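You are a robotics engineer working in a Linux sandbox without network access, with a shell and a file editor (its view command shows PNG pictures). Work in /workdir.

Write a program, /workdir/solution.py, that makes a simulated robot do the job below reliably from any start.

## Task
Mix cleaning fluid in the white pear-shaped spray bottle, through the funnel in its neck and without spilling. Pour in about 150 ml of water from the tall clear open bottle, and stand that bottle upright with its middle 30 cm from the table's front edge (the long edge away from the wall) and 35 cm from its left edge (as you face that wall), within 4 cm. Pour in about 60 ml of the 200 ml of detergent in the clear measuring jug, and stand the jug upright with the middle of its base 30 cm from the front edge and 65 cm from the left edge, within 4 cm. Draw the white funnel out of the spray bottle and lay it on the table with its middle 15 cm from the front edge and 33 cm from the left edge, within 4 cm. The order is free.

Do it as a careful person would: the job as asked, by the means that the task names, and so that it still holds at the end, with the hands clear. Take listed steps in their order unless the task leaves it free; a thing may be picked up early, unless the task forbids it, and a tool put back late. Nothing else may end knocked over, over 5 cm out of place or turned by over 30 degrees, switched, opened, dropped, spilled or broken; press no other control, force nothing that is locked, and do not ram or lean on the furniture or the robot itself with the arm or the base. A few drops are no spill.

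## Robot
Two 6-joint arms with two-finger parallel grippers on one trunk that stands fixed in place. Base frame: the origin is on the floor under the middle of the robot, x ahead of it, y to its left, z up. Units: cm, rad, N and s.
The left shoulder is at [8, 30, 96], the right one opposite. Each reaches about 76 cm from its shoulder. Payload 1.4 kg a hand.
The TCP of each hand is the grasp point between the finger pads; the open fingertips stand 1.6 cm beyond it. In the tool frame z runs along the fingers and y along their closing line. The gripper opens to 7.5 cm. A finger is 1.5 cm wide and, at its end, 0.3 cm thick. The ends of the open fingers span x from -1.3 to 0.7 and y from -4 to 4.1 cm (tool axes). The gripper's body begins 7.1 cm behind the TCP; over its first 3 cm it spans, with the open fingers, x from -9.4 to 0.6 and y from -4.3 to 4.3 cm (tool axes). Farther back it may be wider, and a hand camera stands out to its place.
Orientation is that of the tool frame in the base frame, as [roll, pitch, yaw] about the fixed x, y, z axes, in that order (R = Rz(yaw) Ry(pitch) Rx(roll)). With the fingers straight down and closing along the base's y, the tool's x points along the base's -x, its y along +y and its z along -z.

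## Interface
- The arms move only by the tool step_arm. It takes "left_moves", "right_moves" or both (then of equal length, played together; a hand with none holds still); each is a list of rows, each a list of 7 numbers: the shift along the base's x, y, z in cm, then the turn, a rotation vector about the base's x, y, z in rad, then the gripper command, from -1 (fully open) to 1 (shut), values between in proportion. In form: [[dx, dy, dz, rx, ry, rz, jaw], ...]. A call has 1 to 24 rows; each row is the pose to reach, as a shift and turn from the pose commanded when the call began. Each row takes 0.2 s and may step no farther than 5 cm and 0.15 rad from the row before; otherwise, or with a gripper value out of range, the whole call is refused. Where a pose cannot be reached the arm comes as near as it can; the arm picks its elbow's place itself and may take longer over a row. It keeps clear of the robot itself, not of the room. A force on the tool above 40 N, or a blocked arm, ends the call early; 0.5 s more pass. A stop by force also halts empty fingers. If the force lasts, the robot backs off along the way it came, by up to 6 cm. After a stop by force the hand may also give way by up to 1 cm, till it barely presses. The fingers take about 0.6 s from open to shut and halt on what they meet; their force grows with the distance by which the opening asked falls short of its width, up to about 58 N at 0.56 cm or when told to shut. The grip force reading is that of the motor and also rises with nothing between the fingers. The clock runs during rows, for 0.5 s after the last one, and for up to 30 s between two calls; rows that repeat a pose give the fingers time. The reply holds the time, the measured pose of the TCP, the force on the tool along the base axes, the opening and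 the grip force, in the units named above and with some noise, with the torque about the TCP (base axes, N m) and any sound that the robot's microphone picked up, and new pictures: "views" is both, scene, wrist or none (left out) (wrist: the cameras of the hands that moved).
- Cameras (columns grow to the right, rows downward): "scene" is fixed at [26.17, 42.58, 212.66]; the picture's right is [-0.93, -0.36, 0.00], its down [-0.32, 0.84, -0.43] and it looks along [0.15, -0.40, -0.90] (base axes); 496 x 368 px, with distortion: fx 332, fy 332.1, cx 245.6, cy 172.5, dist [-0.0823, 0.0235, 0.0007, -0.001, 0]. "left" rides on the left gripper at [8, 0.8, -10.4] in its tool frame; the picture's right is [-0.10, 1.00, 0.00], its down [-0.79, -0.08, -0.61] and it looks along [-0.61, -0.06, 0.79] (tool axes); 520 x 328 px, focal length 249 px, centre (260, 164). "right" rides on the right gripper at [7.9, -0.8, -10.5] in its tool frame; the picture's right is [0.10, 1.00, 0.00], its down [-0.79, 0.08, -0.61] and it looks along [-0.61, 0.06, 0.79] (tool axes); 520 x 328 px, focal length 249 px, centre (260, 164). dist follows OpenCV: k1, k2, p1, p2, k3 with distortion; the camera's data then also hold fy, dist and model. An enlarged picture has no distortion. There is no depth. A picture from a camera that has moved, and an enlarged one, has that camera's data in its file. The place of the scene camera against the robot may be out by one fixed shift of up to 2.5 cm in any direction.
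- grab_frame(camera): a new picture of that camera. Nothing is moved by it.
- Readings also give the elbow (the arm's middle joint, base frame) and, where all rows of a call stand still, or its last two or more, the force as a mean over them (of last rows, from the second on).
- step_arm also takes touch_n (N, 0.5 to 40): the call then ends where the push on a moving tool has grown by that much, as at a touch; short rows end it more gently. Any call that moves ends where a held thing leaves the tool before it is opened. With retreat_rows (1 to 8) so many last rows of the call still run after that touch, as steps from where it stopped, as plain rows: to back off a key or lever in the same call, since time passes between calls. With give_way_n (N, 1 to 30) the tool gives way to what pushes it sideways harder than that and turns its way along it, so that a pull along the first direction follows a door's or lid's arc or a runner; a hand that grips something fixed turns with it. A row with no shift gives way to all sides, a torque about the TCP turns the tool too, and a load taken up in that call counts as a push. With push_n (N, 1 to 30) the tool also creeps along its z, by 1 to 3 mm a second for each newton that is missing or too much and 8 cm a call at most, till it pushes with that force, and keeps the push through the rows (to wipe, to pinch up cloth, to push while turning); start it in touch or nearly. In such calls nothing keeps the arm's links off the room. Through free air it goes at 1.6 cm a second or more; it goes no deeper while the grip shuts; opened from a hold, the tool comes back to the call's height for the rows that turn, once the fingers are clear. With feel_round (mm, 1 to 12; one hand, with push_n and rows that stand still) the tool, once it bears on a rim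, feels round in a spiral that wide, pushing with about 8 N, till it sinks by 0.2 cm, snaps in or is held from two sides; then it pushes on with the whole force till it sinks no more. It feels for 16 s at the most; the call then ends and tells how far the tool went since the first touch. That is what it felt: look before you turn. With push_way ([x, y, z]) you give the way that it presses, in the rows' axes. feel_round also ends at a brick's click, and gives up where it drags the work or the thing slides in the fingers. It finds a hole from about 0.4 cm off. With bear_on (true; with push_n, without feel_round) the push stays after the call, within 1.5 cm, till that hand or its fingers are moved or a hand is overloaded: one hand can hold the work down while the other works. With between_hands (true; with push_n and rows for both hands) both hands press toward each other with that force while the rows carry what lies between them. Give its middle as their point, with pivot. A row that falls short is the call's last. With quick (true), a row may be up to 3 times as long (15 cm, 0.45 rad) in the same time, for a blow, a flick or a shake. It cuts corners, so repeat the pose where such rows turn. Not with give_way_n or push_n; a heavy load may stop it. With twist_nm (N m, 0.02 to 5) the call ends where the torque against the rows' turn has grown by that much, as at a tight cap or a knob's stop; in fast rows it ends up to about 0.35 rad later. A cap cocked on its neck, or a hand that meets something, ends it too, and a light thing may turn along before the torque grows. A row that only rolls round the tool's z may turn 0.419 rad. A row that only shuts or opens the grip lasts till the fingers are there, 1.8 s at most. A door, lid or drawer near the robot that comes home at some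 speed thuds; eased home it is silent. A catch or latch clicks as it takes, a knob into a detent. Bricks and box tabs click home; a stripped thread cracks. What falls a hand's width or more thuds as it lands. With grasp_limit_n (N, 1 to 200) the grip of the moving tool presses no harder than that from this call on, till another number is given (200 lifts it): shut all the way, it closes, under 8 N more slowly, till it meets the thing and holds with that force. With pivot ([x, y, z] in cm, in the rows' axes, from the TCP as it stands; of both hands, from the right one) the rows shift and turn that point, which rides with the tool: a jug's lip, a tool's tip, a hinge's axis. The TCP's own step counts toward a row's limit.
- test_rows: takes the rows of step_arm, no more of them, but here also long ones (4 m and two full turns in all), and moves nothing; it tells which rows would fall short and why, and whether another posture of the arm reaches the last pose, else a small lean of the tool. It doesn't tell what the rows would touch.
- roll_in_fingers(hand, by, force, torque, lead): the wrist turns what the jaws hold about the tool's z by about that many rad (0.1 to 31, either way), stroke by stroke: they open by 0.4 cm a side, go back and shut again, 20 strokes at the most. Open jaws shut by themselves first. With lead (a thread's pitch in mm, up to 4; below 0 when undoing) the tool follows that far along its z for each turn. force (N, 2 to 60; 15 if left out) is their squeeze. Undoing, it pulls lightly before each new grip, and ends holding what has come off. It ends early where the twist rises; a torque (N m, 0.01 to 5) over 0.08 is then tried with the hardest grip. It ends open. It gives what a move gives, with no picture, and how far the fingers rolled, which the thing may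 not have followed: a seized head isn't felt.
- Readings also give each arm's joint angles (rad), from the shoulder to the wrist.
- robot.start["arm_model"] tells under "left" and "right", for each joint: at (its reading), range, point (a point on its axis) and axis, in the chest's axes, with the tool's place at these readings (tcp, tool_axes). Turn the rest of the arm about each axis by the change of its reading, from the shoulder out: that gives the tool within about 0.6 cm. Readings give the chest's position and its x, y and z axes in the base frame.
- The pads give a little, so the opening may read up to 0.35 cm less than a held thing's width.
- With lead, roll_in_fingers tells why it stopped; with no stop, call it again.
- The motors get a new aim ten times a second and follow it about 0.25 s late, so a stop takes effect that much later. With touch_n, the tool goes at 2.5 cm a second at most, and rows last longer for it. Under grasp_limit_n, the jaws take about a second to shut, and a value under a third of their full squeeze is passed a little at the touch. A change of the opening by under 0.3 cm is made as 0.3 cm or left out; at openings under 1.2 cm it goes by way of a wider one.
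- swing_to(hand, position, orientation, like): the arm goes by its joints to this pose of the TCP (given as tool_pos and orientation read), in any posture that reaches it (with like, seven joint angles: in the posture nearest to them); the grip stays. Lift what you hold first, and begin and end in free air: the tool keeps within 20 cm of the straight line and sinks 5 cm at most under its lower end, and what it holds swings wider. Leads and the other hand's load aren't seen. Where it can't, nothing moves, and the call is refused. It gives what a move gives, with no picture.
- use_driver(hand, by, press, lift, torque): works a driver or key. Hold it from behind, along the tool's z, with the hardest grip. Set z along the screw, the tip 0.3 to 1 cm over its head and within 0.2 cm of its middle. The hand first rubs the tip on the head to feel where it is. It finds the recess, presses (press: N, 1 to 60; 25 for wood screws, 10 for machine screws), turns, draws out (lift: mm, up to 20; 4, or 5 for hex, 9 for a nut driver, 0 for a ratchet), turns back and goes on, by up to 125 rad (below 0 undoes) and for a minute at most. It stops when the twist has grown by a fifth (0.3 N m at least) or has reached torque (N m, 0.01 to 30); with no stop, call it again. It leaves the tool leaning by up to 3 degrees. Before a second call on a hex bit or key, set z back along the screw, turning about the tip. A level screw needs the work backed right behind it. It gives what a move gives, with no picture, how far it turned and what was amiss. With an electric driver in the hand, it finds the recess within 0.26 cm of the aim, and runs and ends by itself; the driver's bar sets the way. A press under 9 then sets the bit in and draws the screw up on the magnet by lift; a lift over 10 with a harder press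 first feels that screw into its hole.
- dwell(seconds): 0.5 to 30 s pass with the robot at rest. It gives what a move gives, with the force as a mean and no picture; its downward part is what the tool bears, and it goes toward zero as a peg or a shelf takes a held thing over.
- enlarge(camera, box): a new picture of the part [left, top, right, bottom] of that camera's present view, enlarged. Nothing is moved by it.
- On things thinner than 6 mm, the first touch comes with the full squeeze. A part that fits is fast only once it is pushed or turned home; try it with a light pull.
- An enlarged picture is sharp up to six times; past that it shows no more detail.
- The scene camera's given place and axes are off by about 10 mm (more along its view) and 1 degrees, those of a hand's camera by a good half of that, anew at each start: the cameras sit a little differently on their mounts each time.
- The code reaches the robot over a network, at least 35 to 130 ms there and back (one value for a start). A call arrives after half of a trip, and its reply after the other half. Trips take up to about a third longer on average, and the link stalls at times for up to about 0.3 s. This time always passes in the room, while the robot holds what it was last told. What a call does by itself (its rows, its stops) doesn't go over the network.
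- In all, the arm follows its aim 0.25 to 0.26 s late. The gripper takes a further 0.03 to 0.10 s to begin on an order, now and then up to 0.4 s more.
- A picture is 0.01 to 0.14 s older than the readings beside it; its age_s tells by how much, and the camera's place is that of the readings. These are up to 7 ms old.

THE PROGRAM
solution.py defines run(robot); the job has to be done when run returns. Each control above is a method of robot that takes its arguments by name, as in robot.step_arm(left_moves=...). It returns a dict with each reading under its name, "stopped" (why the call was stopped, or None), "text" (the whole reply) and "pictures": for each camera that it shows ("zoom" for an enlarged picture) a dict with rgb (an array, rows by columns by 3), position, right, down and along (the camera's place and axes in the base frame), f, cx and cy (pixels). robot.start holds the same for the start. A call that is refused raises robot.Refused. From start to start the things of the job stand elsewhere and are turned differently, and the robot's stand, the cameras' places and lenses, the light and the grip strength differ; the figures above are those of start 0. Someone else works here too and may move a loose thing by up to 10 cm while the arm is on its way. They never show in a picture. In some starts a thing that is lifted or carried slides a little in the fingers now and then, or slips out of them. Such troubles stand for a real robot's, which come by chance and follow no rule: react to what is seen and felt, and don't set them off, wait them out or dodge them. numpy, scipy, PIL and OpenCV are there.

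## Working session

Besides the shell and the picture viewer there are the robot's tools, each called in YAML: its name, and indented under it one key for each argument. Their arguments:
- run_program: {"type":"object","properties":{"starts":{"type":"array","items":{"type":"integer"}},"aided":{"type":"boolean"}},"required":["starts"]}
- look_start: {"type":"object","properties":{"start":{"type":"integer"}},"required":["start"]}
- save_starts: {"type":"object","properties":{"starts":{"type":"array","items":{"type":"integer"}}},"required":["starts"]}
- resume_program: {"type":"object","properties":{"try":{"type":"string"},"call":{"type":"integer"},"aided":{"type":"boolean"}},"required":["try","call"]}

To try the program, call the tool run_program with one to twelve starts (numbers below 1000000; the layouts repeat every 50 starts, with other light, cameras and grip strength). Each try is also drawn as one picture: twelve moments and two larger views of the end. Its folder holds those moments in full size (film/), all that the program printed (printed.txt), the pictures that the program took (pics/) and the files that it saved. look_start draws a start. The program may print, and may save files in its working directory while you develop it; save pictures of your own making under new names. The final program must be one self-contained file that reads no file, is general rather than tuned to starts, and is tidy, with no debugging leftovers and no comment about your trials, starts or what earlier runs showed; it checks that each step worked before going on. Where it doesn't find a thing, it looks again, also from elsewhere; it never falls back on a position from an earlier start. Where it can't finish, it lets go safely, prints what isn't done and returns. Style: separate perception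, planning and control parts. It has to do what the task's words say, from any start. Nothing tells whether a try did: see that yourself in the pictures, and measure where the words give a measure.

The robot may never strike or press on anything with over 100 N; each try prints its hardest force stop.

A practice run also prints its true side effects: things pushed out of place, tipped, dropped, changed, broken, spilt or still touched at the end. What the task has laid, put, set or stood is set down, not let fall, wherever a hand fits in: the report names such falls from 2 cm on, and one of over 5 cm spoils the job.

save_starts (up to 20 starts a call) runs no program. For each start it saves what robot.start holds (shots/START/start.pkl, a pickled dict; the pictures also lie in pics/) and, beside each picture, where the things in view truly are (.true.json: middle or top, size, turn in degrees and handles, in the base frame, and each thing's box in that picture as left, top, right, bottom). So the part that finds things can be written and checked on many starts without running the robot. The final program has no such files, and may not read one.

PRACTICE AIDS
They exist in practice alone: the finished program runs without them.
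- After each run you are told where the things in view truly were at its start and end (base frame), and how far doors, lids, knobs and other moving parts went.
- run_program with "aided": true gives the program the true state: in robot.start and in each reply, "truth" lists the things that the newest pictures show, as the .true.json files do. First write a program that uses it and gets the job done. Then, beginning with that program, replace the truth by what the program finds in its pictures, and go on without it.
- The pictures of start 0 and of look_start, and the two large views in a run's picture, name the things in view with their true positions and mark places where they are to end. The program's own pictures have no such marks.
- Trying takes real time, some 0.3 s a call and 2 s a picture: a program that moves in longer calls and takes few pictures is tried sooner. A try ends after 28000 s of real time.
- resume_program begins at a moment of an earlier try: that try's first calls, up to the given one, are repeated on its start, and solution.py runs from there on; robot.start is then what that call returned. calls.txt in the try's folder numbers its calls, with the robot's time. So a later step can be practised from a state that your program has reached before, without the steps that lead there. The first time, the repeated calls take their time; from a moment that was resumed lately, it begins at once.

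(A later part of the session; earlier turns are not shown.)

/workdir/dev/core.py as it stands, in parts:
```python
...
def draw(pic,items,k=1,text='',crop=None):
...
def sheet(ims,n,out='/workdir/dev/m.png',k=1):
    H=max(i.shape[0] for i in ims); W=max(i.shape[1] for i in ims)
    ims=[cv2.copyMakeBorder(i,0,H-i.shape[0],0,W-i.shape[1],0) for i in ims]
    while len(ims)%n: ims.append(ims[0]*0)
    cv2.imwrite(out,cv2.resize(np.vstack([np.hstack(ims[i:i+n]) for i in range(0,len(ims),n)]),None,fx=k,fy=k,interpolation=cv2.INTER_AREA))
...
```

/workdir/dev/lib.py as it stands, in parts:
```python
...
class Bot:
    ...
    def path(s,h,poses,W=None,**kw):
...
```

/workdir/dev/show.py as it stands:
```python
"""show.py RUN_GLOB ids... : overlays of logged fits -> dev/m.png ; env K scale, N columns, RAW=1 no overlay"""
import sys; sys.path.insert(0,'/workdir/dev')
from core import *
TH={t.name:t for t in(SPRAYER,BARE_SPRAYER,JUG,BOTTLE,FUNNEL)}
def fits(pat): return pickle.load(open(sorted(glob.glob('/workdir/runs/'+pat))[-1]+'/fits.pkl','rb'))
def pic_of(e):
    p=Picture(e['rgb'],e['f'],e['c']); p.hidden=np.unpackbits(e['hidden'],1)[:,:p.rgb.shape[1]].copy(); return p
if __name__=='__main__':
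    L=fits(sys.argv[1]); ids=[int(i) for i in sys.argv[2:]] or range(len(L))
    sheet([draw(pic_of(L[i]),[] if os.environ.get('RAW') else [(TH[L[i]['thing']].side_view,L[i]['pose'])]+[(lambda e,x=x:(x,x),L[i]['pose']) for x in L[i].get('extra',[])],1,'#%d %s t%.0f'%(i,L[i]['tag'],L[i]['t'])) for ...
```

```bash
cd /workdir; head -150 runs/015_start1/debug.txt | cut -c1-170
```

```text
  3.4 calibrate left q0.98 [-0.  -0.   0.4] [0.2 0.4 0.1]
  7.8 calibrate right q0.95 [-0.4  0.2  1.3] [-0.5 -0.   0.2]
  7.8   scene: S q0.94 [ 21.   -46.05] yaw -166 
  7.8   scene: J q0.88 [ 21.98 -77.93] yaw -99 
  7.8   scene: W q0.66 [ 19.89 -20.6 ] yaw 0 
  7.8 plan handle the water bottle left cost 1.3 [ 52.9  24.9 103.2] az-4 pitch9
 13.4 sight left W #0 q0.69/0.69 surprise 3.63 bias [-1.6  0.9 -0.5] [2.1 4.8 0.3]
 17.1 sight left W #1 q0.81/0.81 surprise 0.76 bias [-1.1  0.7 -0.9] [2.3 3.9 0.3]
 20.8 sight left W #2 q0.80/0.80 surprise 0.20 bias [-1.1  0.8 -1.2] [2.2 3.2 0.3]
 26.4 shut left W 5.62 [ 53.   24.9 103.2] az-4 pitch9 off [-0.  0.  0.] [ 0.  -0.3 -0.1]
 31.2 held W #3 q0.54/0.54 [ 0.   0.7 -0. ] [ 3.  -0.4  0. ] tilt 0.6 true 1
 34.3 stance [-88. -12.] eye [ 39. -24. 119.]
 39.7 held W #4 q0.53/0.53 [-0.  0.  0.] [-0.1  0.  -0. ] tilt 0.3 true 1
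 43.4 sight right S #5 q0.82/0.86 surprise 1.20 bias [-1.3  0.8 -0.4] [-0.5  1.3  0.9]
 43.4 watch W #6 q0.45/0.51 bias [-0.5  2.7 -3.4] [ 2.  -0.9 -0.7] tilt 45.2 true 44
 52.1 held W #7 q0.57/0.57 [ 0. -0. -0.] [0.3 0.2 0. ] tilt 14.8 true 15
 52.1 GAUGE W #7 147.2 c0.81 expected 270
 57.0 sight right S #8 q0.81/0.85 surprise 0.12 bias [-1.3  0.9 -0.3] [-0.5  1.2  1. ]
 57.0 TROUBLE the right hand does not see the water bottle
 57.0   failed fit #9 q0.34/0.34
 63.4 held W #10 q0.52/0.52 [ 0.2 -0.5  0. ] [1.9 1.5 0.2] tilt 43.1 true 43
 63.4 TROUBLE there is no room to put the water bottle down
 63.4 held W #11 q0.52/0.52 [-0.2  0.5  0. ] [-2.1 -2.1 -0.2] tilt 44.6 true 43
 63.4 TROUBLE there is no room to put the water bottle down
 63.4 held W #12 q0.51/0.51 [0.  0.1 0. ] [-1.7  0.1  0. ] tilt 44.1 true 43
 63.4 TROUBLE there is no room to put the water bottle down
 63.4 held W #13 q0.54/0.54 [-0.   0.1  0. ] [-1.6 -0.1  0. ] tilt 43.9 true 43
 63.4 TROUBLE there is no room to put the water bottle down
 63.4 held W #14 q0.55/0.55 [-0.  0.  0.] [-0.3 -0.   0. ] tilt 43.9 true 43
 63.4 TROUBLE there is no room to put the water bottle down
 63.4 held W #15 q0.54/0.54 [0. 0. 0.] [-0.2  0.1  0. ] tilt 43.8 true 43
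 63.4 TROUBLE there is no room to put the water bottle down
 63.4 held W #16 q0.55/0.55 [-0. -0. -0.] [ 0.2 -0.1 -0. ] tilt 43.9 true 43
 63.4 TROUBLE there is no room to put the water bottle down
 63.4 held W #17 q0.55/0.55 [0. 0. 0.] [-0.1  0.1  0. ] tilt 43.8 true 43
 63.4 TROUBLE there is no room to put the water bottle down
 63.4 held W #18 q0.55/0.55 [-0.  0.  0.] [ 0. -0. -0.] tilt 43.8 true 43
 63.4 TROUBLE there is no room to put the water bottle down
 63.4 held W #19 q0.55/0.55 [-0.  0.  0.] [-0.1  0.  -0. ] tilt 43.8 true 43
 63.4 TROUBLE there is no room to put the water bottle down
 63.4 held W #20 q0.55/0.55 [-0. -0.  0.] [ 0.1 -0.  -0. ] tilt 43.8 true 43
 63.4 TROUBLE there is no room to put the water bottle down
 63.4 held W #21 q0.54/0.54 [0. 0. 0.] [-0.   0.1  0. ] tilt 43.8 true 43
 63.4 TROUBLE there is no room to put the water bottle down
 72.1   weak scene fit W [50.95  5.81] q0.21 #22
 78.2   text: ['heard: thud, thud']
 78.2 TROUBLE the left hand does not see the spray bottle with the funnel
 78.2   failed fit #23 q0.00/0.00
 78.2 sight left J #24 q0.52/0.52 surprise 7.78 bias [-1.7  3.3 -2.1] [ 0.1  0.5 -2. ]
 78.2   weak scene fit W [ 50.16 -64.89] q0.36 #25
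 87.4 sight right S #26 q0.73/0.73 surprise 1.17 bias [-1.  1.  0.] [0.5 0.8 0.5]
 87.4 sight right J #27 q0.72/0.72 surprise 0.67 bias [-0.9  0.5 -0.6] [0.7 0.1 1. ]
 87.4   weak scene fit W [ 60.12 -41.53] q0.41 #28
 91.9 TROUBLE the water bottle was not found
 91.9 TROUBLE the left hand does not see the water bottle
 91.9   failed fit #29 q0.25/0.25
 97.3   move left [ 55.6  21.3 108.9] az-8 pitch10 miss [-0.   0.2  1.9] [-0.4 -3.2 -0. ] load [2.06]
 97.3 TROUBLE the left hand does not see the water bottle
 97.3   failed fit #30 q0.05/0.05
 99.3   move left [ 55.6  21.3 106.9] az-8 pitch10 miss [0.2 0.1 2.7] [-0.6 -4.1 -0.1] load [2.06]
104.1 let go left [ 53.6  24.7 101.6] az-10 pitch12 miss [-0.3 -0.  -1.3] [0.7 1.9 0.1] trim [-0.4 -0.  -2. ] [ 0.7  2.9 -0. ] [0.0, 23.0]
105.1    sprang [ 0. -0.  0.] [0. 0. 0.]
110.9 plan handle the measuring jug right cost 2.7 [ 56.1 -23.  100.7] az-9 pitch19
114.1   weak scene fit W [52.95 23.45] q0.02 #31
114.1   weak scene fit W [60.65 26.9 ] q0.08 #32
114.1 sight right J #33 q0.59/0.59 surprise 0.76 bias [-1.6  0.9 -0.7] [-1.3 -0.3  1. ]
116.6   weak scene fit W [52.   25.52] q0.02 #34
116.6   weak scene fit W [49.49 12.76] q0.07 #35
116.6 sight right J #36 q0.63/0.63 surprise 0.79 bias [-2.1  1.3 -0.8] [-0.6  0.1  1.1]
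119.6   weak scene fit W [52.85 26.6 ] q0.01 #37
119.6   weak scene fit W [60.63 26.79] q0.07 #38
119.6 sight right J #39 q0.62/0.62 surprise 0.09 bias [-2.1  1.3 -0.8] [-0.4  0.2  1.4]
122.3   weak scene fit W [54.3  23.24] q0.02 #40
122.3   weak scene fit W [49.87 14.28] q0.08 #41
124.5 shut right J 0.97 [ 56.2 -23.2 101. ] az-10 pitch19 off [0.1 0.  0.3] [ 0.8 -1.   0.2]
128.1 held J #42 q0.45/0.45 [-0.1 -0.3  0.1] [-0.8 -1.  -1.9] tilt 2.2 true 3
128.1   weak scene fit W [52.98 23.52] q0.03 #43
128.1   weak scene fit W [60.3  18.94] q0.08 #44
137.1 stance [-48.  12.] eye [ 44.  39. 109.]
144.8 held J #45 q0.60/0.60 [ 0.  -0.5 -0.1] [ 0.   0.  -1.4] tilt 0.7 true 2
148.8   weak scene fit W [54.04 23.  ] q0.03 #46
148.8   weak scene fit W [49.48 12.38] q0.17 #47
148.8 TROUBLE the spray bottle with the funnel is not where it was
157.6   weak scene fit W [53.91 24.93] q0.02 #49
157.6   weak scene fit W [49.53 12.27] q0.19 #50
161.7 stance [-48.  12.] eye [ 39.  39. 109.]
169.2 held J #51 q0.62/0.62 [-0.  -0.3  0.4] [ 2.3 -0.5  0.9] tilt 1.6 true 4
173.1   weak scene fit W [53.07 23.83] q0.02 #52
173.1   weak scene fit W [49.63 11.9 ] q0.15 #53
173.1 sight left S #54 q0.74/0.73 surprise 0.20 bias [ 0.3  1.6 -1.2] [-1.1  0.9 -1.3]
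173.1 watch J #55 q0.69/0.63 bias [ 0.1  0.6 -0.6] [-2.8  2.1 -2.9] tilt 43.7 true 44
173.1 GAUGE J #55 195.4 c0.92 expected 200
191.3   weak scene fit W [50.11 26.03] q0.22 #56
191.3   weak scene fit W [50.16 26.17] q0.30 #57
191.3 sight left S #58 q0.74/0.77 surprise 0.18 bias [ 0.3  1.5 -1. ] [-0.6  1.3 -1.3]
191.3 watch J #59 q0.68/0.70 hold [-0.2 -0.8 -0.1] [ 4.5 -0.2  4.5] tilt 45.8 true 46
191.3 GAUGE J #59 159.7 c0.92 expected 170
191.3 DOSE aimed 70.4 tilt 70.5 true 70 poured 35.7 lag -0.6
208.7   move right [ 40.8   8.2 129.2] az62 pitch-3 miss [ 1.   0.3 -1.5] [-0.6  1.6  0.1] load [3.16]
208.7   weak scene fit W [49.85 25.75] q0.20 #60
208.7   weak scene fit W [45.09 31.69] q0.31 #61
208.7 sight left S #62 q0.75/0.78 surprise 0.14 bias [ 0.3  1.3 -0.8] [-0.1  1.6 -1.4]
208.7 watch J #63 q0.73/0.71 hold [-0.1  0.1 -0.2] [-0.2 -0.5 -0.2] tilt 46.2 true 46
208.7 GAUGE J #63 153.3 c0.93 expected 149
208.7 DOSE aimed 71.6 tilt 71.2 true 71 poured 42.1 lag -0.4
225.8   weak scene fit W [49.71 27.65] q0.23 #64
225.8   weak scene fit W [41.28 34.17] q0.22 #65
225.8 sight left S #66 q0.74/0.77 surprise 0.09 bias [ 0.4  1.2 -0.7] [ 0.2  1.7 -1.4]
225.8 watch J #67 q0.74/0.72 hold [-0.1 -0.  -0.1] [-0.1 -0.3 -0.1] tilt 46.1 true 46
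225.8 GAUGE J #67 144.5 c0.93 expected 138
225.8 DOSE aimed 72.3 tilt 72.1 true 72 poured 50.9 lag 0.0
242.8   weak scene fit W [49.43 27.8 ] q0.20 #68
242.8   weak scene fit W [44.27 33.68] q0.23 #69
242.8 sight left S #70 q0.74/0.78 surprise 0.07 bias [ 0.4  1.1 -0.6] [ 0.4  1.9 -1.4]
242.8 watch J #71 q0.74/0.73 hold [-0.   0.1 -0.1] [-0.2 -0.1  0.2] tilt 45.9 true 45
242.8 GAUGE J #71 142.6 c0.93 expected 140
242.8 DOSE aimed 72.7 tilt 72.4 true 72 poured 52.8 lag 0.2
260.5   weak scene fit W [49.52 27.49] q0.19 #72
260.5   weak scene fit W [44.61 33.03] q0.26 #73
260.5 sight left S #74 q0.73/0.79 surprise 0.06 bias [ 0.4  1.1 -0.5] [ 0.6  2.  -1.4]
260.5 watch J #75 q0.72/0.72 hold [-0.   0.  -0.1] [ 0.1 -0.4 -0.3] tilt 46.0 true 45
260.5 GAUGE J #75 144.5 c0.91 expected 139
260.5 DOSE aimed 72.9 tilt 72.7 true 72 poured 50.8 lag 0.6
278.4   move right [ 40.5   8.7 129. ] az61 pitch-2 miss [ 1.   0.3 -1.4] [-0.2  1.7  0.3] load [3.09]
278.4   weak scene fit W [49.53 26.92] q0.13 #76
278.4   weak scene fit W [44.7  32.35] q0.33 #77
278.4 sight left S #78 q0.73/0.76 surprise 0.04 bias [ 0.4  1.  -0.5] [ 0.8  2.1 -1.5]
278.4 watch J #79 q0.73/0.69 hold [-0.1  0.  -0.2] [-0.   0.1  0. ] tilt 46.0 true 45
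278.4 GAUGE J #79 137.7 c0.93 expected 135
278.4 DOSE aimed 73.3 tilt 73.3 true 72 poured 57.7 lag 0.8
288.4 held J #80 q0.49/0.49 [ 0.5 -0.3  0.5] [ 2.2  1.1 -2.5] tilt 0.9 true 2
288.4 TROUBLE there is no room to put the measuring jug down
288.4 held J #81 q0.50/0.50 [-0.  -0.   0.1] [ 0.7 -0.1  0. ] tilt 0.8 true 2
288.4 TROUBLE there is no room to put the measuring jug down
288.4 held J #82 q0.51/0.51 [ 0. -0. -0.] [ 0.3 -0.1  0.1] tilt 0.9 true 2
288.4 TROUBLE there is no room to put the measuring jug down
288.4 held J #83 q0.51/0.51 [ 0. -0. -0.] [-0.1  0.   0.1] tilt 0.8 true 2
288.4 TROUBLE there is no room to put the measuring jug down
288.4 held J #84 q0.52/0.52 [-0. -0. -0.] [ 0.1 -0.1  0. ] tilt 0.9 true 2
288.4 TROUBLE there is no room to put the measuring jug down
288.4 held J #85 q0.50/0.50 [-0. -0.  0.] [0.2 0.  0. ] tilt 1.1 true 2
288.4 TROUBLE there is no room to put the measuring jug down
288.4 held J #86 q0.51/0.51 [ 0. -0. -0.] [-0.  -0.   0.2] tilt 1.0 true 2
288.4 TROUBLE there is no room to put the measuring jug down
288.4 held J #87 q0.48/0.48 [ 0. -0.  0.] [0.  0.  0.2] tilt 1.1 true 2
288.4 TROUBLE there is no room to put the measuring jug down
288.4 held J #88 q0.50/0.50 [ 0.  -0.  -0.1] [-0.2 -0.   0. ] tilt 0.9 true 2
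288.4 TROUBLE there is no room to put the measuring jug down
288.4 held J #89 q0.50/0.50 [-0. -0.  0.] [ 0.2 -0.   0. ] tilt 1.0 true 2
288.4 TROUBLE there is no room to put the measuring jug down
```

View /workdir/runs/015_start1/film.png

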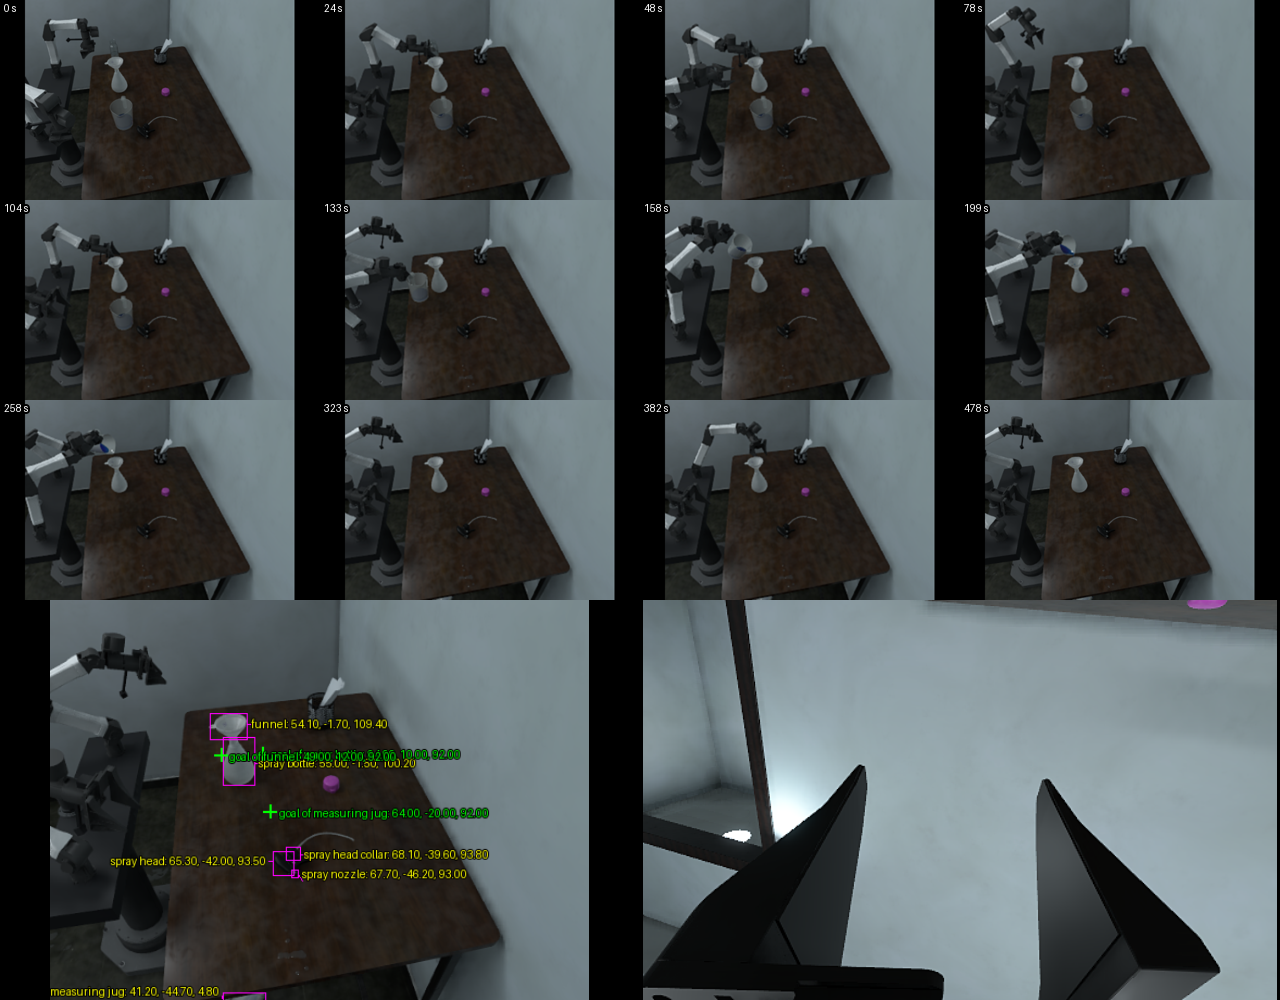

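```bash
cd /workdir; for s in 2 5 6; do echo == $s; grep -v "sight\|calibrate\|sprang" runs/015_start$s/debug.txt | cut -c1-150 | head -95; done; python dev/show.py '015_start1' 3 5 6 7 9 10
```

```text
== 2
  7.9   scene: S q0.94 [ 25.63 -46.82] yaw 98 
  7.9   scene: J q0.89 [ 18.81 -76.76] yaw -9 
  7.9   scene: W q0.55 [ 23.9  -28.44] yaw 0 
  7.9 plan handle the water bottle left cost 2.6 [ 58.8  14.7 103.2] az-14 pitch9
 24.1 shut left W 5.56 [ 58.8  14.6 103.2] az-15 pitch9 off [-0.1 -0.1  0. ] [-0.1  0.  -0.4]
 27.6 held W #2 q0.54/0.54 [ 0.1 -0.   0. ] [ 0.   0.2 -0. ] tilt 0.5 true 1
 33.0 stance [40. 12.] eye [ 44. -43. 119.]
 38.1 held W #3 q0.58/0.58 [-0.  0.  0.] [-0.1 -0.1  0. ] tilt 0.2 true 0
 41.8 watch W #5 q0.63/0.60 bias [ 0.6  1.9 -0.3] [ 1.3 -1.  -0.6] tilt 42.9 true 44
 50.5 held W #6 q0.55/0.55 [ 0. -0. -0.] [ 0.2  0.  -0. ] tilt 14.4 true 14
 50.5 GAUGE W #6 219.1 c0.50 expected 270
 55.2 watch W #8 q0.62/0.58 hold [-0.7 -0.5  0.6] [ 2.4 -5.1  0.1] tilt 49.2 true 46
 75.8 watch W #10 q0.64/0.63 hold [ 0.8 -0.1  0.1] [ 0.7  6.6 -0.2] tilt 38.7 true 41
 84.9 held W #11 q0.52/0.52 [-0.1 -0.2 -0. ] [ 0.3 -1.4  0.1] tilt 13.2 true 14
 84.9 GAUGE W #11 251.5 c0.66 expected 163
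 84.9 DOSE aimed 83.5 tilt 83.3 true 80 poured -32.4 lag 4.2
 89.5 watch W #13 q0.64/0.63 hold [ 0.1  0.1 -0.1] [-0.1  0.5 -0. ] tilt 44.0 true 46
110.3   move left [ 51.4 -12.9 116.7] az-51 pitch17 miss [-0.5  0.3  3.2] [-3.2 -2.2 -0.2] load [2.37]
110.3 watch W #15 q0.68/0.71 hold [0.4 0.5 0.4] [ 0.5 -2.6 -0.1] tilt 48.1 true 48
119.2 held W #16 q0.57/0.57 [-0.5 -0.5  0. ] [-0.2  2.   0.6] tilt 17.3 true 17
119.2 GAUGE W #16 66.3 c0.94 expected 177
119.2 DOSE aimed 86.8 tilt 86.9 true 89 poured 152.8 lag -1.3
126.1 held W #17 q0.56/0.56 [ 0.  -0.3 -0. ] [-1.7 -0.1 -0. ] tilt 1.4 true 2
131.8 held W #18 q0.51/0.51 [ 0.  -0.1  0. ] [ 0.8  0.1 -0. ] tilt 0.4 true 1
137.2 let go left [ 65.6   6.7 103.8] az-50 pitch12 miss [ 0.1 -0.2 -0.1] [-0.1 -0.6 -0.1] trim [ 0.1 -0.2 -1.1] [0.3 0.7 0. ] [91.9, 115.2]
144.7   scene: W q0.55 [ 29.12 -35.31] yaw 40 MOVED [-0.9 -0.3  0. ] [0. 0. 0.] #19
144.7 plan handle the measuring jug right cost 5.3 [ 56.7 -28.8 105.2] az-34 pitch35
159.6 shut right J 0.61 [ 56.6 -29.  105.3] az-34 pitch34 off [-0.  -0.1  0.1] [-0.2 -0.   0.3]
162.5 held J #22 q0.48/0.48 [ 0.  -0.3  0.1] [-2.3  1.2  0.7] tilt 2.7 true 3
167.6 held J #23 q0.57/0.57 [-0.   0.1 -0. ] [-0.9 -0.2 -0.3] tilt 0.2 true 1
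173.9 let go right [ 50.5 -28.7 104.7] az33 pitch34 miss [ 0.   0.  -0.3] [-0.1  0.3  0.2] trim [-0. -0.  0.] [ 0. -0. -0.] [92.0, 106.5]
177.1 plan handle the measuring jug right cost 2.7 [ 48.3 -41.5 100.7] az-28 pitch19
190.5 shut right J 0.97 [ 48.5 -41.5 100.7] az-28 pitch19 off [ 0.1 -0.1  0. ] [-0.2 -0.7  0.2]
193.4 held J #26 q0.63/0.63 [-0.1  0.6  0.2] [ 2.2 -1.9  0.6] tilt 2.7 true 2
197.1 stance [ 96. -18.] eye [ 19.  -5. 109.]
201.2 held J #27 q0.66/0.66 [0.  0.2 0. ] [ 0.1  1.  -1.9] tilt 1.3 true 3
205.2 watch J #29 q0.63/0.61 bias [0.  0.2 0.4] [-2.9  4.9  1. ] tilt 47.5 true 47
205.2 GAUGE J #29 197.6 c0.92 expected 200
222.8   scene: W q0.53 [ 29.9 -35.8] yaw 40 MOVED [ 0.9 -0.5  0. ] [0. 0. 0.] #30
222.8 watch J #32 q0.60/0.56 hold [ 0.   0.1 -0.1] [-0.5 -0.1 -1.1] tilt 45.7 true 45
222.8 GAUGE J #32 161.2 c0.88 expected 173
222.8 DOSE aimed 70.3 tilt 70.3 true 71 poured 36.4 lag -0.8
240.7   scene: W q0.56 [ 29.96 -37.28] yaw 40 MOVED [ 0.1 -1.5  0. ] [0. 0. 0.] #33
240.7 watch J #35 q0.58/0.58 hold [ 0.1  0.1 -0.2] [-0.1 -0.1 -0.8] tilt 45.7 true 46
240.7 GAUGE J #35 151.0 c0.88 expected 145
240.7 DOSE aimed 71.3 tilt 71.3 true 72 poured 46.6 lag -0.4
258.0 watch J #37 q0.57/0.55 hold [ 0.1 -0.1  0.1] [-2.8  0.2 -1.7] tilt 44.4 true 44
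258.0 GAUGE J #37 133.9 c0.94 expected 137
258.0 DOSE aimed 72.2 tilt 72.2 true 73 poured 63.7 lag -0.6
266.6 held J #38 q0.65/0.65 [-0.2  0.2 -0.1] [ 0.3 -0.3 -0.4] tilt 2.9 true 2
269.1 held J #39 q0.66/0.66 [ 0.   0.  -0.2] [-0.2  0.  -0.7] tilt 0.2 true 2
269.1   scene: W q0.52 [ 29.1  -35.31] yaw 40 MOVED [-0.5  1.8  0. ] [0. 0. 0.] #40
269.1 TROUBLE the water bottle has moved
269.1 held J #41 q0.65/0.65 [ 0.   0.1 -0.1] [-0.3 -0.1 -0.3] tilt 0.2 true 2
271.4 held J #42 q0.67/0.67 [-0.  -0.   0.1] [ 0.2 -0.  -0.1] tilt 1.3 true 0
278.3 let go right [ 64.9 -31.3 100.6] az4 pitch17 miss [ 0.1 -0.1  0.4] [-0.  -0.9 -0.2] trim [-0.  -0.2 -1.1] [ 0.1  1.3 -0.6] [91.9, 106.6]
284.7   scene: J q0.90 [ 29.41 -65.69] yaw 98 MOVED [-0.6 -0.7 -0. ] [ 0.   0.  -1.5] #43
284.7 plan draw the funnel right cost 1.8 [ 59.8  -8.  114. ] az0 pitch19
301.4 shut right F 0.57 [ 60.2  -7.5 114.5] az1 pitch19 off [ 0.3 -0.3  0.5] [-1.1 -0.9  0.2]
304.7 held F #47 q0.82/0.82 [-0.4  0.2 -0.5] [-1.4 -7.4  1.7] tilt 7.9 true 12
314.3 held F #48 q0.77/0.77 [-0.1  0.3  0.4] [6.7 0.6 2.8] tilt 60.2 true 63
319.7 let go right [ 48.6  14.7 100.9] az57 pitch45 miss [0.6 0.5 1.1] [ 1.6 -2.  -0.2] trim [-0.1  0.1 -0.8] [-0.8  0.2  0.1] [85.5, 103.1]
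328.3   weak scene fit F [53.91  8.22] q0.88 #49
328.3   scene: F q0.88 [ 15.17 -33.53] yaw -136 MOVED [-0.  -1.1  0. ] [-4.1  1.8 -5.9] #50
328.3   weak scene fit F [53.91  8.23] q0.88 #51
== 5
  7.9   scene: S q0.91 [ 16.1  -47.29] yaw 170 
  7.9   scene: J q0.79 [ 21.22 -67.2 ] yaw -172 
  7.9   scene: W q0.62 [ 17.77 -33.11] yaw 0 
  7.9 plan handle the water bottle left cost 1.3 [ 49.9  10.6 103.2] az-24 pitch9
 24.4 shut left W 5.63 [ 49.9  10.4 103.4] az-24 pitch9 off [0.1 0.1 0.2] [ 0.1 -0.3 -0. ]
 27.9 held W #2 q0.56/0.56 [-0.1  0.  -0. ] [ 1.   0.2 -0. ] tilt 1.9 true 1
 30.1 stance [-96. -12.] eye [ 24. -22. 114.]
 35.1 held W #3 q0.57/0.57 [-0. -0.  0.] [ 0.3 -0.1 -0. ] tilt 1.0 true 1
 38.9   weak scene fit S [47.78 -3.39] q0.53 #4
 38.9   weak scene fit S [47.85 -3.4 ] q0.50 #5
 38.9 watch W #7 q0.72/0.79 bias [ 0.2 -0.2 -0.3] [-1.1 -0.1 -0.2] tilt 43.5 true 45
 48.6 held W #8 q0.57/0.57 [ 0. -0. -0.] [0.2 0.  0. ] tilt 14.8 true 15
 48.6 GAUGE W #8 195.9 c0.42 expected 270
 48.6 TROUBLE the level in the water bottle does not show
 54.2 held W #9 q0.57/0.57 [-0. -0. -0.] [ 0.1 -0.  -0. ] tilt 14.7 true 15
 56.4 held W #10 q0.58/0.58 [ 0. -0. -0.] [0.2 0.1 0. ] tilt 1.0 true 2
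 56.4   scene: S q0.85 [ 16.11 -47.3 ] yaw 170 MOVED [0.4 0.6 0. ] [0.  0.  0.1] #11
 63.3 let go left [ 50.   10.5 103.3] az-20 pitch7 miss [ 0.  -0.1  0.2] [-0.6 -0.9  0. ] trim [ 0.  -0.  -0.5] [-0.3  0.2  0.1] [91.9, 115.1]
 70.8 plan handle the water bottle left cost 1.3 [ 50.2  10.7 103.2] az-25 pitch10
 87.8 shut left W 5.6 [ 50.2  10.6 103.4] az-24 pitch9 off [0.  0.  0.2] [ 0.4 -0.1  0.1]
 91.3 held W #15 q0.58/0.58 [-0.   0.1 -0. ] [ 0.1  0.6 -0. ] tilt 1.0 true 1
 93.5 stance [-96. -12.] eye [ 29. -22. 119.]
 98.1 held W #16 q0.55/0.55 [-0.  0.  0.] [-0.1 -0.1 -0. ] tilt 0.8 true 1
101.9   weak scene fit S [47.8  -3.37] q0.46 #17
101.9   weak scene fit S [47.87 -3.38] q0.46 #18
101.9 watch W #20 q0.76/0.79 bias [-0.   0.8  0.1] [0.5 0.2 0.2] tilt 44.6 true 45
111.5 held W #21 q0.56/0.56 [-0. -0.  0.] [-0.1 -0.1 -0. ] tilt 15.1 true 15
111.5 GAUGE W #21 199.5 c0.47 expected 270
116.2   weak scene fit S [47.8  -3.38] q0.43 #22
116.2   weak scene fit S [47.88 -3.38] q0.41 #23
116.2 watch W #25 q0.76/0.77 hold [ 0.  -0.1  0. ] [-0.2  0.1  0. ] tilt 44.6 true 45
137.6   weak scene fit S [47.83 -3.36] q0.43 #26
137.6   weak scene fit S [47.9  -3.37] q0.44 #27
137.6 watch W #29 q0.76/0.77 hold [-0.2  0.  -0.2] [-0.  -0.2 -0. ] tilt 45.5 true 46
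147.7 held W #30 q0.55/0.55 [0.2 0.1 0. ] [0.6 0.1 0.1] tilt 15.2 true 16
147.7 GAUGE W #30 131.3 c0.90 expected 145
147.7 DOSE aimed 84.4 tilt 84.2 true 85 poured 68.2 lag -0.7
152.4   weak scene fit S [47.79 -3.39] q0.43 #31
152.4   weak scene fit S [47.87 -3.39] q0.40 #32
152.4 watch W #34 q0.74/0.76 hold [-0.1 -0.1  0.1] [-0.6 -0.1 -0. ] tilt 44.4 true 45
173.2   weak scene fit S [47.83 -3.36] q0.44 #35
173.2   weak scene fit S [47.88 -3.35] q0.43 #36
173.2 watch W #38 q0.75/0.77 hold [-0.2  0.  -0.2] [ 0.1 -0.1 -0. ] tilt 46.5 true 47
182.7 held W #39 q0.57/0.57 [ 0.3  0.  -0. ] [0.5 0.1 0.1] tilt 15.6 true 16
182.7 GAUGE W #39 59.7 c0.91 expected 64
182.7 DOSE aimed 87.1 tilt 87.6 true 88 poured 139.9 lag -1.0
187.3   weak scene fit S [47.79 -3.38] q0.42 #40
187.3   weak scene fit S [47.86 -3.4 ] q0.40 #41
187.3 watch W #43 q0.72/0.75 hold [-0.  -0.1  0.1] [-0.6  0.   0. ] tilt 44.3 true 45
208.7   weak scene fit S [47.82 -3.37] q0.44 #44
208.7   weak scene fit S [47.88 -3.38] q0.45 #45
208.7 watch W #47 q0.75/0.77 hold [-0.3  0.1 -0.1] [ 0.2 -0.  -0. ] tilt 45.5 true 46
219.0 held W #48 q0.57/0.57 [0.3 0.  0. ] [0.4 0.  0.1] tilt 14.7 true 16
219.0 GAUGE W #48 47.6 c0.91 expected 49
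219.0 DOSE aimed 88.2 tilt 88.2 true 89 poured 151.9 lag -1.1
225.5 held W #49 q0.58/0.58 [ 0.  -0.1  0. ] [1.  0.3 0. ] tilt 1.9 true 1
228.3 held W #50 q0.59/0.59 [ 0.  -0.1  0. ] [0.9 0.5 0. ] tilt 1.6 true 1
233.5 let go left [ 62.1   8.6 103.6] az-19 pitch5 miss [ 0.1 -0.1  0.8] [-0.6 -1.6 -0. ] trim [ 0.1 -0.1 -0.5] [ 0.3 -0.3 -0.2] [91.9, 115.3]
240.9   scene: W q0.47 [ 30.85 -35.67] yaw -109 MOVED [ 0.9 -0.7  0. ] [0. 0. 0.] #51
240.9 plan handle the measuring jug right cost 4.2 [ 57.  -27.4 105.2] az42 pitch35
255.8 shut right J 0.38 [ 57.1 -27.2 105.3] az44 pitch34 off [ 0.1 -0.   0.1] [0.1 0.3 0. ]
258.7 held J #54 q0.65/0.65 [0.9 0.4 1.6] [-1.9 -2.   0.5] tilt 3.0 true 1
263.8 held J #55 q0.61/0.61 [ 0.4  0.2 -0.9] [  6.1  -8.5 -11.9] tilt 10.4 true 11
271.2 let go right [ 50.7 -27.8 106.8] az-33 pitch44 miss [-0.  0.  1.] [ 0.9 -1.7  0.1] trim [ 0. -0.  0.] [-0. -0.  0.] [91.4, 108.6]
274.7   scene: J q0.76 [ 22.98 -68.  ] yaw 89 MOVED [ 0.5 -0.8  0. ] [  0.    0.  -30.2] #56
274.7 plan handle the measuring jug right cost 0.9 [ 54.6 -33.6 100.7] az0 pitch19
288.5 shut right J 0.98 [ 54.9 -33.1 101.2] az0 pitch18 off [ 0.5 -0.4  0.5] [-1.1 -1.5  0.6]
292.2 held J #59 q0.48/0.48 [-0.3  0.2 -0.4] [ 2.  -1.4  2.7] tilt 2.9 true 5
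295.2 stance [96. -6.] eye [ 14.  -5. 109.]
299.5 held J #60 q0.62/0.62 [-0.   0.4 -1.9] [4.1 1.5 0.6] tilt 3.8 true 4
303.6 watch J #62 q0.63/0.62 bias [ 1.3 -1.  -1.1] [-7.1 10.   9.8] tilt 50.0 true 48
303.6 GAUGE J #62 193.4 c0.95 expected 200
322.2 watch J #64 q0.66/0.68 hold [0.2 1.  0.6] [-3.1  2.1 -1.3] tilt 43.1 true 43
322.2 GAUGE J #64 190.7 c0.91 expected 173
322.2 DOSE aimed 70.5 tilt 70.3 true 69 poured 2.7 lag 1.0
340.6 watch J #66 q0.70/0.70 hold [ 0.2  0.3 -0. ] [-0.3 -0.5  0. ] tilt 46.1 true 46
340.6 GAUGE J #66 154.7 c0.93 expected 176
340.6 DOSE aimed 71.7 tilt 71.2 true 72 poured 38.7 lag -0.3
357.9 watch J #68 q0.68/0.67 hold [-0.   0.1  0.1] [ 0.1 -0.1 -0.3] tilt 45.6 true 46
357.9 GAUGE J #68 140.9 c0.92 expected 141
357.9 DOSE aimed 72.1 tilt 72.0 true 73 poured 52.5 lag -0.3
375.2 watch J #70 q0.67/0.70 hold [ 0.   0.1 -0. ] [-0.1  0.3 -0.1] tilt 45.8 true 46
375.2 GAUGE J #70 132.7 c0.95 expected 130
375.2 DOSE aimed 72.5 tilt 72.7 true 73 poured 60.7 lag -0.2
383.6 held J #71 q0.64/0.64 [-0.5 -0.3  0.7] [-0.6 -3.3 -4.7] tilt 4.3 true 7
386.8 held J #72 q0.64/0.64 [ 0.1  0.1 -0.9] [ 0.6 -0.  -0.4] tilt 0.9 true 3
393.8 let go right [ 62.  -30.6 100. ] az8 pitch19 miss [0.2 0.  1. ] [ 0.2 -2.   0.3] trim [-0.1 -0.  -1.2] [-0.2  1.2  0.1] [91.7, 107.3]
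400.6 plan draw the funnel right cost 0.5 [ 50.   -7.3 114.1] az30 pitch26
415.6   text: ["right hand out of reach, approached as far as the arm can: row 15 (row 15: the arm can't take that pose from this posture; short by 0.
417.7 TROUBLE the right arm stopped: out of reach
417.7 let go right [ 49.6  -4.2 117.1] az85 pitch21 miss [0. 0. 0.] [0. 0. 0.] trim [0. 0. 0.] [0. 0. 0.] None
427.2 plan draw the funnel right cost 0.8 [ 49.3  -7.6 114.1] az20 pitch26
441.8   text: ["right hand out of reach, approached as far as the arm can: row 3 (row 3: the arm can't take that pose from this posture; short by 0.3 
443.9 TROUBLE the right arm stopped: out of reach
443.9 let go right [ 49.9  -2.8 117.3] az88 pitch21 miss [0. 0. 0.] [0. 0. 0.] trim [0. 0. 0.] [0. 0. 0.] None
== 6
  7.8   scene: S q0.92 [ 23.19 -47.15] yaw 0 
  7.8   scene: J q0.84 [ 13.79 -64.37] yaw 132 
  7.8   scene: W q0.53 [ 20.47 -19.4 ] yaw 1 
  7.8 plan handle the water bottle left cost 3.8 [ 57.   14.9 103.2] az-18 pitch9
 22.8 shut left W 5.57 [ 57.1  14.7 103.2] az-19 pitch9 off [0.1 0.1 0. ] [ 0.3 -0.3 -0.3]
 26.2 held W #2 q0.52/0.52 [ 0.   0.1 -0. ] [ 3.   1.8 -0. ] tilt 4.1 true 1
 29.8 stance [-112.   -6.] eye [ 34. -32. 119.]
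 34.9 held W #3 q0.65/0.65 [-0.2 -0.6  0.2] [ 4.4 -1.5 -0.1] tilt 4.0 true 4
 39.3 watch W #5 q0.63/0.68 bias [-0.2  0.1 -0.2] [-2.  -4.6 -5. ] tilt 44.8 true 45
 48.4 held W #6 q0.57/0.57 [0.1 0.2 0. ] [0.7 0.2 0. ] tilt 13.9 true 17
 48.4 GAUGE W #6 203.0 c0.55 expected 270
 53.0 watch W #8 q0.77/0.75 hold [-0.1 -0.3 -0. ] [-0.5  0.1 -0. ] tilt 44.6 true 45
 72.7 watch W #10 q0.73/0.70 hold [-0.2 -0.1 -0. ] [0.3 0.1 0. ] tilt 45.8 true 46
 81.5 held W #11 q0.58/0.58 [0.2 0.5 0. ] [-0.4 -1.2  0.1] tilt 16.4 true 19
 81.5 GAUGE W #11 152.0 c0.88 expected 139
 81.5 DOSE aimed 84.3 tilt 84.4 true 84 poured 51.0 lag 0.6
 86.2 watch W #13 q0.72/0.76 hold [ 0.1 -0.4  0.2] [0.7 1.4 0. ] tilt 43.3 true 44
107.1   move left [ 63.3  -1.2 116.4] az-20 pitch9 miss [ 0.6 -0.4 -1.8] [ 1.3  1.1 -0.3] load [1.41]
107.1 watch W #15 q0.71/0.70 hold [-0.3  0.  -0.4] [-0.3 -0.8  0. ] tilt 46.7 true 46
115.8 held W #16 q0.59/0.59 [0.2 0.3 0. ] [ 0.1 -0.5  0.1] tilt 16.7 true 19
115.8 GAUGE W #16 61.8 c0.48 expected 77
115.8 DOSE aimed 87.9 tilt 88.1 true 88 poured 141.2 lag -0.3
120.3   weak scene fit S [ 59.15 -12.71] q0.65 #17
120.3 watch W #19 q0.72/0.73 hold [-0.  -0.3  0.1] [-0.1 -0.3 -0. ] tilt 44.6 true 44
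140.3   move left [ 63.4  -0.9 116.3] az-20 pitch9 miss [ 0.1 -0.5 -1.8] [1.8 1.2 0. ] load [1.12]
140.3 watch W #21 q0.71/0.72 hold [-0.2 -0.  -0.2] [-0.1 -0.1 -0. ] tilt 46.5 true 45
148.9 held W #22 q0.60/0.60 [ 0.1  0.  -0. ] [-1.6  1.1  0. ] tilt 16.8 true 18
148.9 GAUGE W #22 108.6 c0.16 expected 49
148.9 TROUBLE the level in the water bottle does not show
154.2 held W #23 q0.61/0.61 [0.1 0.2 0.1] [ 2.6 -0.6  0. ] tilt 14.1 true 18
154.2 TROUBLE there is no room to put the water bottle down
154.2 held W #24 q0.61/0.61 [-0.   0.   0.1] [-0.2 -0.1 -0. ] tilt 14.3 true 18
154.2 TROUBLE there is no room to put the water bottle down
154.2 held W #25 q0.61/0.61 [-0.1 -0.3  0.2] [-1.8  0.9 -0. ] tilt 16.2 true 18
158.8 held W #26 q0.64/0.64 [0.1 0.3 0. ] [ 1.3 -0.7  0. ] tilt 1.6 true 3
163.1 let go left [ 48.4  19.4 103.2] az-10 pitch1 miss [-0.1 -0.1  0.2] [ 0.1 -0.3 -0.1] trim [-0. -0. -0.] [0. 0. 0.] [91.9, 115.3]
169.1   scene: W q0.59 [ 12.63 -15.06] yaw -100 MOVED [ 0.6 -0.1  0. ] [0. 0. 0.] #27
169.1 plan handle the water bottle right cost 3.7 [ 49.   19.9 103.2] az49 pitch9
186.4 shut right W 5.57 [ 49.   19.8 103.3] az49 pitch10 off [-0.  -0.   0.1] [-0.2  0.2 -0.3]
188.2   move right [ 46.1  20.5 107.9] az51 pitch5 miss [ 0.2 -0.  -2. ] [-1.2  1.3 -0.3] load [1.21]
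189.0 held W #31 q0.60/0.60 [-0.  0. -0.] [ 1.5  0.5 -0. ] tilt 1.2 true 0
193.4 stance [-80. -12.] eye [ 19.   8. 104.]
197.2 held W #32 q0.56/0.56 [ 0.1 -0.3  0. ] [2.3 1.7 0.1] tilt 3.3 true 3
201.2 watch W #34 q0.77/0.79 bias [-0.6  0.4  0.2] [1.2 0.9 0.6] tilt 45.3 true 46
209.4 held W #35 q0.67/0.67 [ 0.  -0.2 -0. ] [ 2.4 -0.   0. ] tilt 12.7 true 15
209.4 GAUGE W #35 73.9 c0.88 expected 62
214.0 watch W #37 q0.72/0.78 hold [-0.   0.2 -0. ] [-1.5  0.1 -0. ] tilt 43.9 true 44
232.9 watch W #39 q0.74/0.76 hold [-0.2  0.1 -0.2] [-1.6 -1.1 -0. ] tilt 46.7 true 46
241.1 held W #40 q0.66/0.66 [ 0.3 -0.2 -0. ] [3.4 1.1 0.1] tilt 12.1 true 15
241.1 GAUGE W #40 57.3 c0.89 expected 59
241.1 DOSE aimed 88.7 tilt 88.2 true 89 poured 145.7 lag -0.4
246.6 held W #41 q0.59/0.59 [-0.2  0.1  0. ] [ 0.4 -2.2 -0. ] tilt 0.9 true 2
248.9 held W #42 q0.57/0.57 [ 0.  -0.1  0.4] [1.1 0.2 0. ] tilt 1.0 true 3
254.4 let go right [ 66.3  -0.4 103. ] az0 pitch1 miss [ 0.1  0.  -0.1] [ 0.1 -0.6 -0.1] trim [ 0.3 -0.1 -0.9] [-0.7  0.2 -0.1] [91.9, 115.3]
262.5 plan handle the measuring jug right cost 1.8 [ 56.3 -36.9 100.7] az42 pitch19
278.2 shut right J 0.99 [ 56.3 -36.7 100.8] az43 pitch19 off [ 0.1 -0.   0.1] [-0.4 -0.8 -0.3]
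281.8 held J #46 q0.53/0.53 [-0.1  0.3  0.2] [ 1.7 -2.5  2.3] tilt 3.8 true 3
286.0 stance [ 96. -12.] eye [ 19.  -9. 114.]
290.5 held J #47 q0.62/0.62 [ 0.1  0.2 -0.1] [ 0.4  1.5 -1.9] tilt 2.0 true 4
294.3 watch J #49 q0.77/0.79 bias [-1.2 -0.8 -0.1] [-1.9  8.  -1.2] tilt 45.9 true 47
294.3 GAUGE J #49 204.3 c0.96 expected 200
312.3 watch J #51 q0.70/0.75 hold [-0.2 -0.  -0.1] [-0.3 -0.   0.1] tilt 45.9 true 47
312.3 GAUGE J #51 151.8 c0.94 expected 177
312.3 DOSE aimed 69.9 tilt 70.1 true 71 poured 52.5 lag -1.5
329.9   move right [ 56.9 -30.8 128.4] az-16 pitch1 miss [ 0.9  0.5 -1.5] [-0.9  1.9 -0.2] load [3.18]
329.9 watch J #53 q0.69/0.74 hold [ 0.  -0.1 -0.1] [ 0.1 -0.  -0. ] tilt 45.8 true 47
329.9 GAUGE J #53 139.3 c0.96 expected 146
329.9 DOSE aimed 70.6 tilt 70.5 true 72 poured 65.1 lag -2.0
338.8 held J #54 q0.67/0.67 [0.2 0.3 0.1] [ 0.3 -0.1 -1.2] tilt 5.2 true 4
341.2 held J #55 q0.64/0.64 [-0.   0.1  0.1] [-0.5 -0.  -0.8] tilt 0.5 true 1
347.8 let go right [ 65.2 -40.1 100.8] az-1 pitch20 miss [ 0.1 -0.1  0.1] [ 0.5 -0.5 -0.2] trim [ 0.1 -0.1 -1. ] [-0.1  1.  -0.1] [92.0, 106.6]
353.9 plan draw the funnel right cost 0.8 [ 57.9 -17.1 114.1] az-16 pitch26
371.8 shut right F 0.42 [ 58.1 -16.8 114.4] az-15 pitch26 off [0.2 0.2 0.3] [ 1.3 -1.   0.4]
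375.0 held F #59 q0.80/0.80 [-0.4 -0.2 -0.2] [ 3.5 -2.   0.9] tilt 5.8 true 7
383.7 held F #60 q0.89/0.89 [0.2 0.  0. ] [ 0.4 -0.8 -0.5] tilt 65.8 true 73
388.1 let go right [ 50.    3.9 100.4] az35 pitch33 miss [0.  0.1 0.6] [ 0.9 -0.5 -0.1] trim [-0.   0.1 -0.8] [-0.2  0.7 -0. ] [86.3, 103.2]
395.8   weak scene fit F [55.35 -2.49] q0.91 #61
395.8   scene: F q0.91 [ 16.36 -33.35] yaw 65 MOVED [ 1.2 -0.5  0. ] [ 5.5 -4.7 -4.6] #62
395.8   weak scene fit F [55.35 -2.48] q0.91 #63
```

View /workdir/dev/m.png

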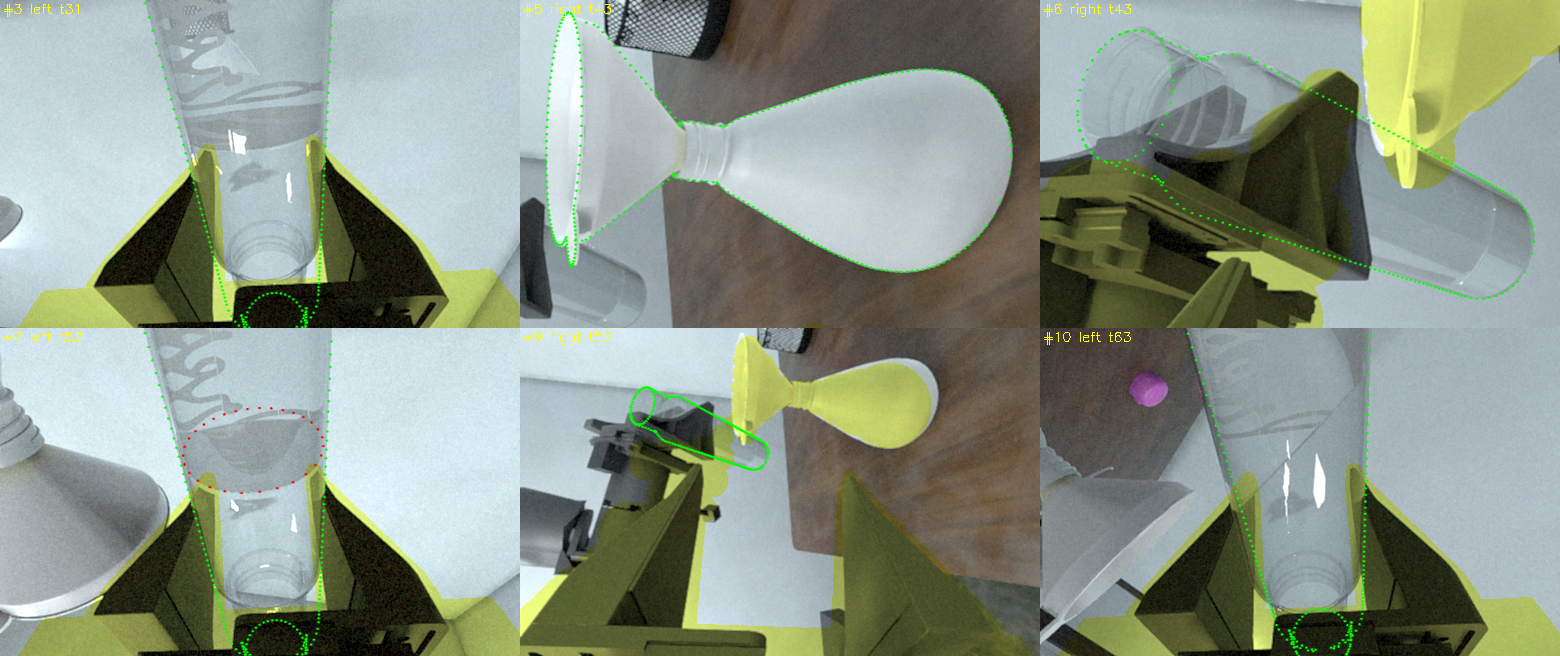

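```bash
cd /workdir; cat > dev/t1.py <<'E'
import sys; sys.path.insert(0,'/workdir/dev')
from show import *
ims=[]
for pat,ids in (('015_start1',[2]),('015_start5',[8,30,39]),('015_start2',[6,11,16]),('015_start6',[6,11,16,22,35])):
    L=fits(pat)
    ims+=[draw(pic_of(L[i]),[(TH[L[i]['thing']].side_view,L[i]['pose'])]+[(lambda e,x=x:(x,x),L[i]['pose']) for x in L[i].get('extra',[])],1,'%s #%d'%(pat,i)) for i in ids]
sheet(ims,3)
E
python dev/t1.py
```

```text
(no output)
```

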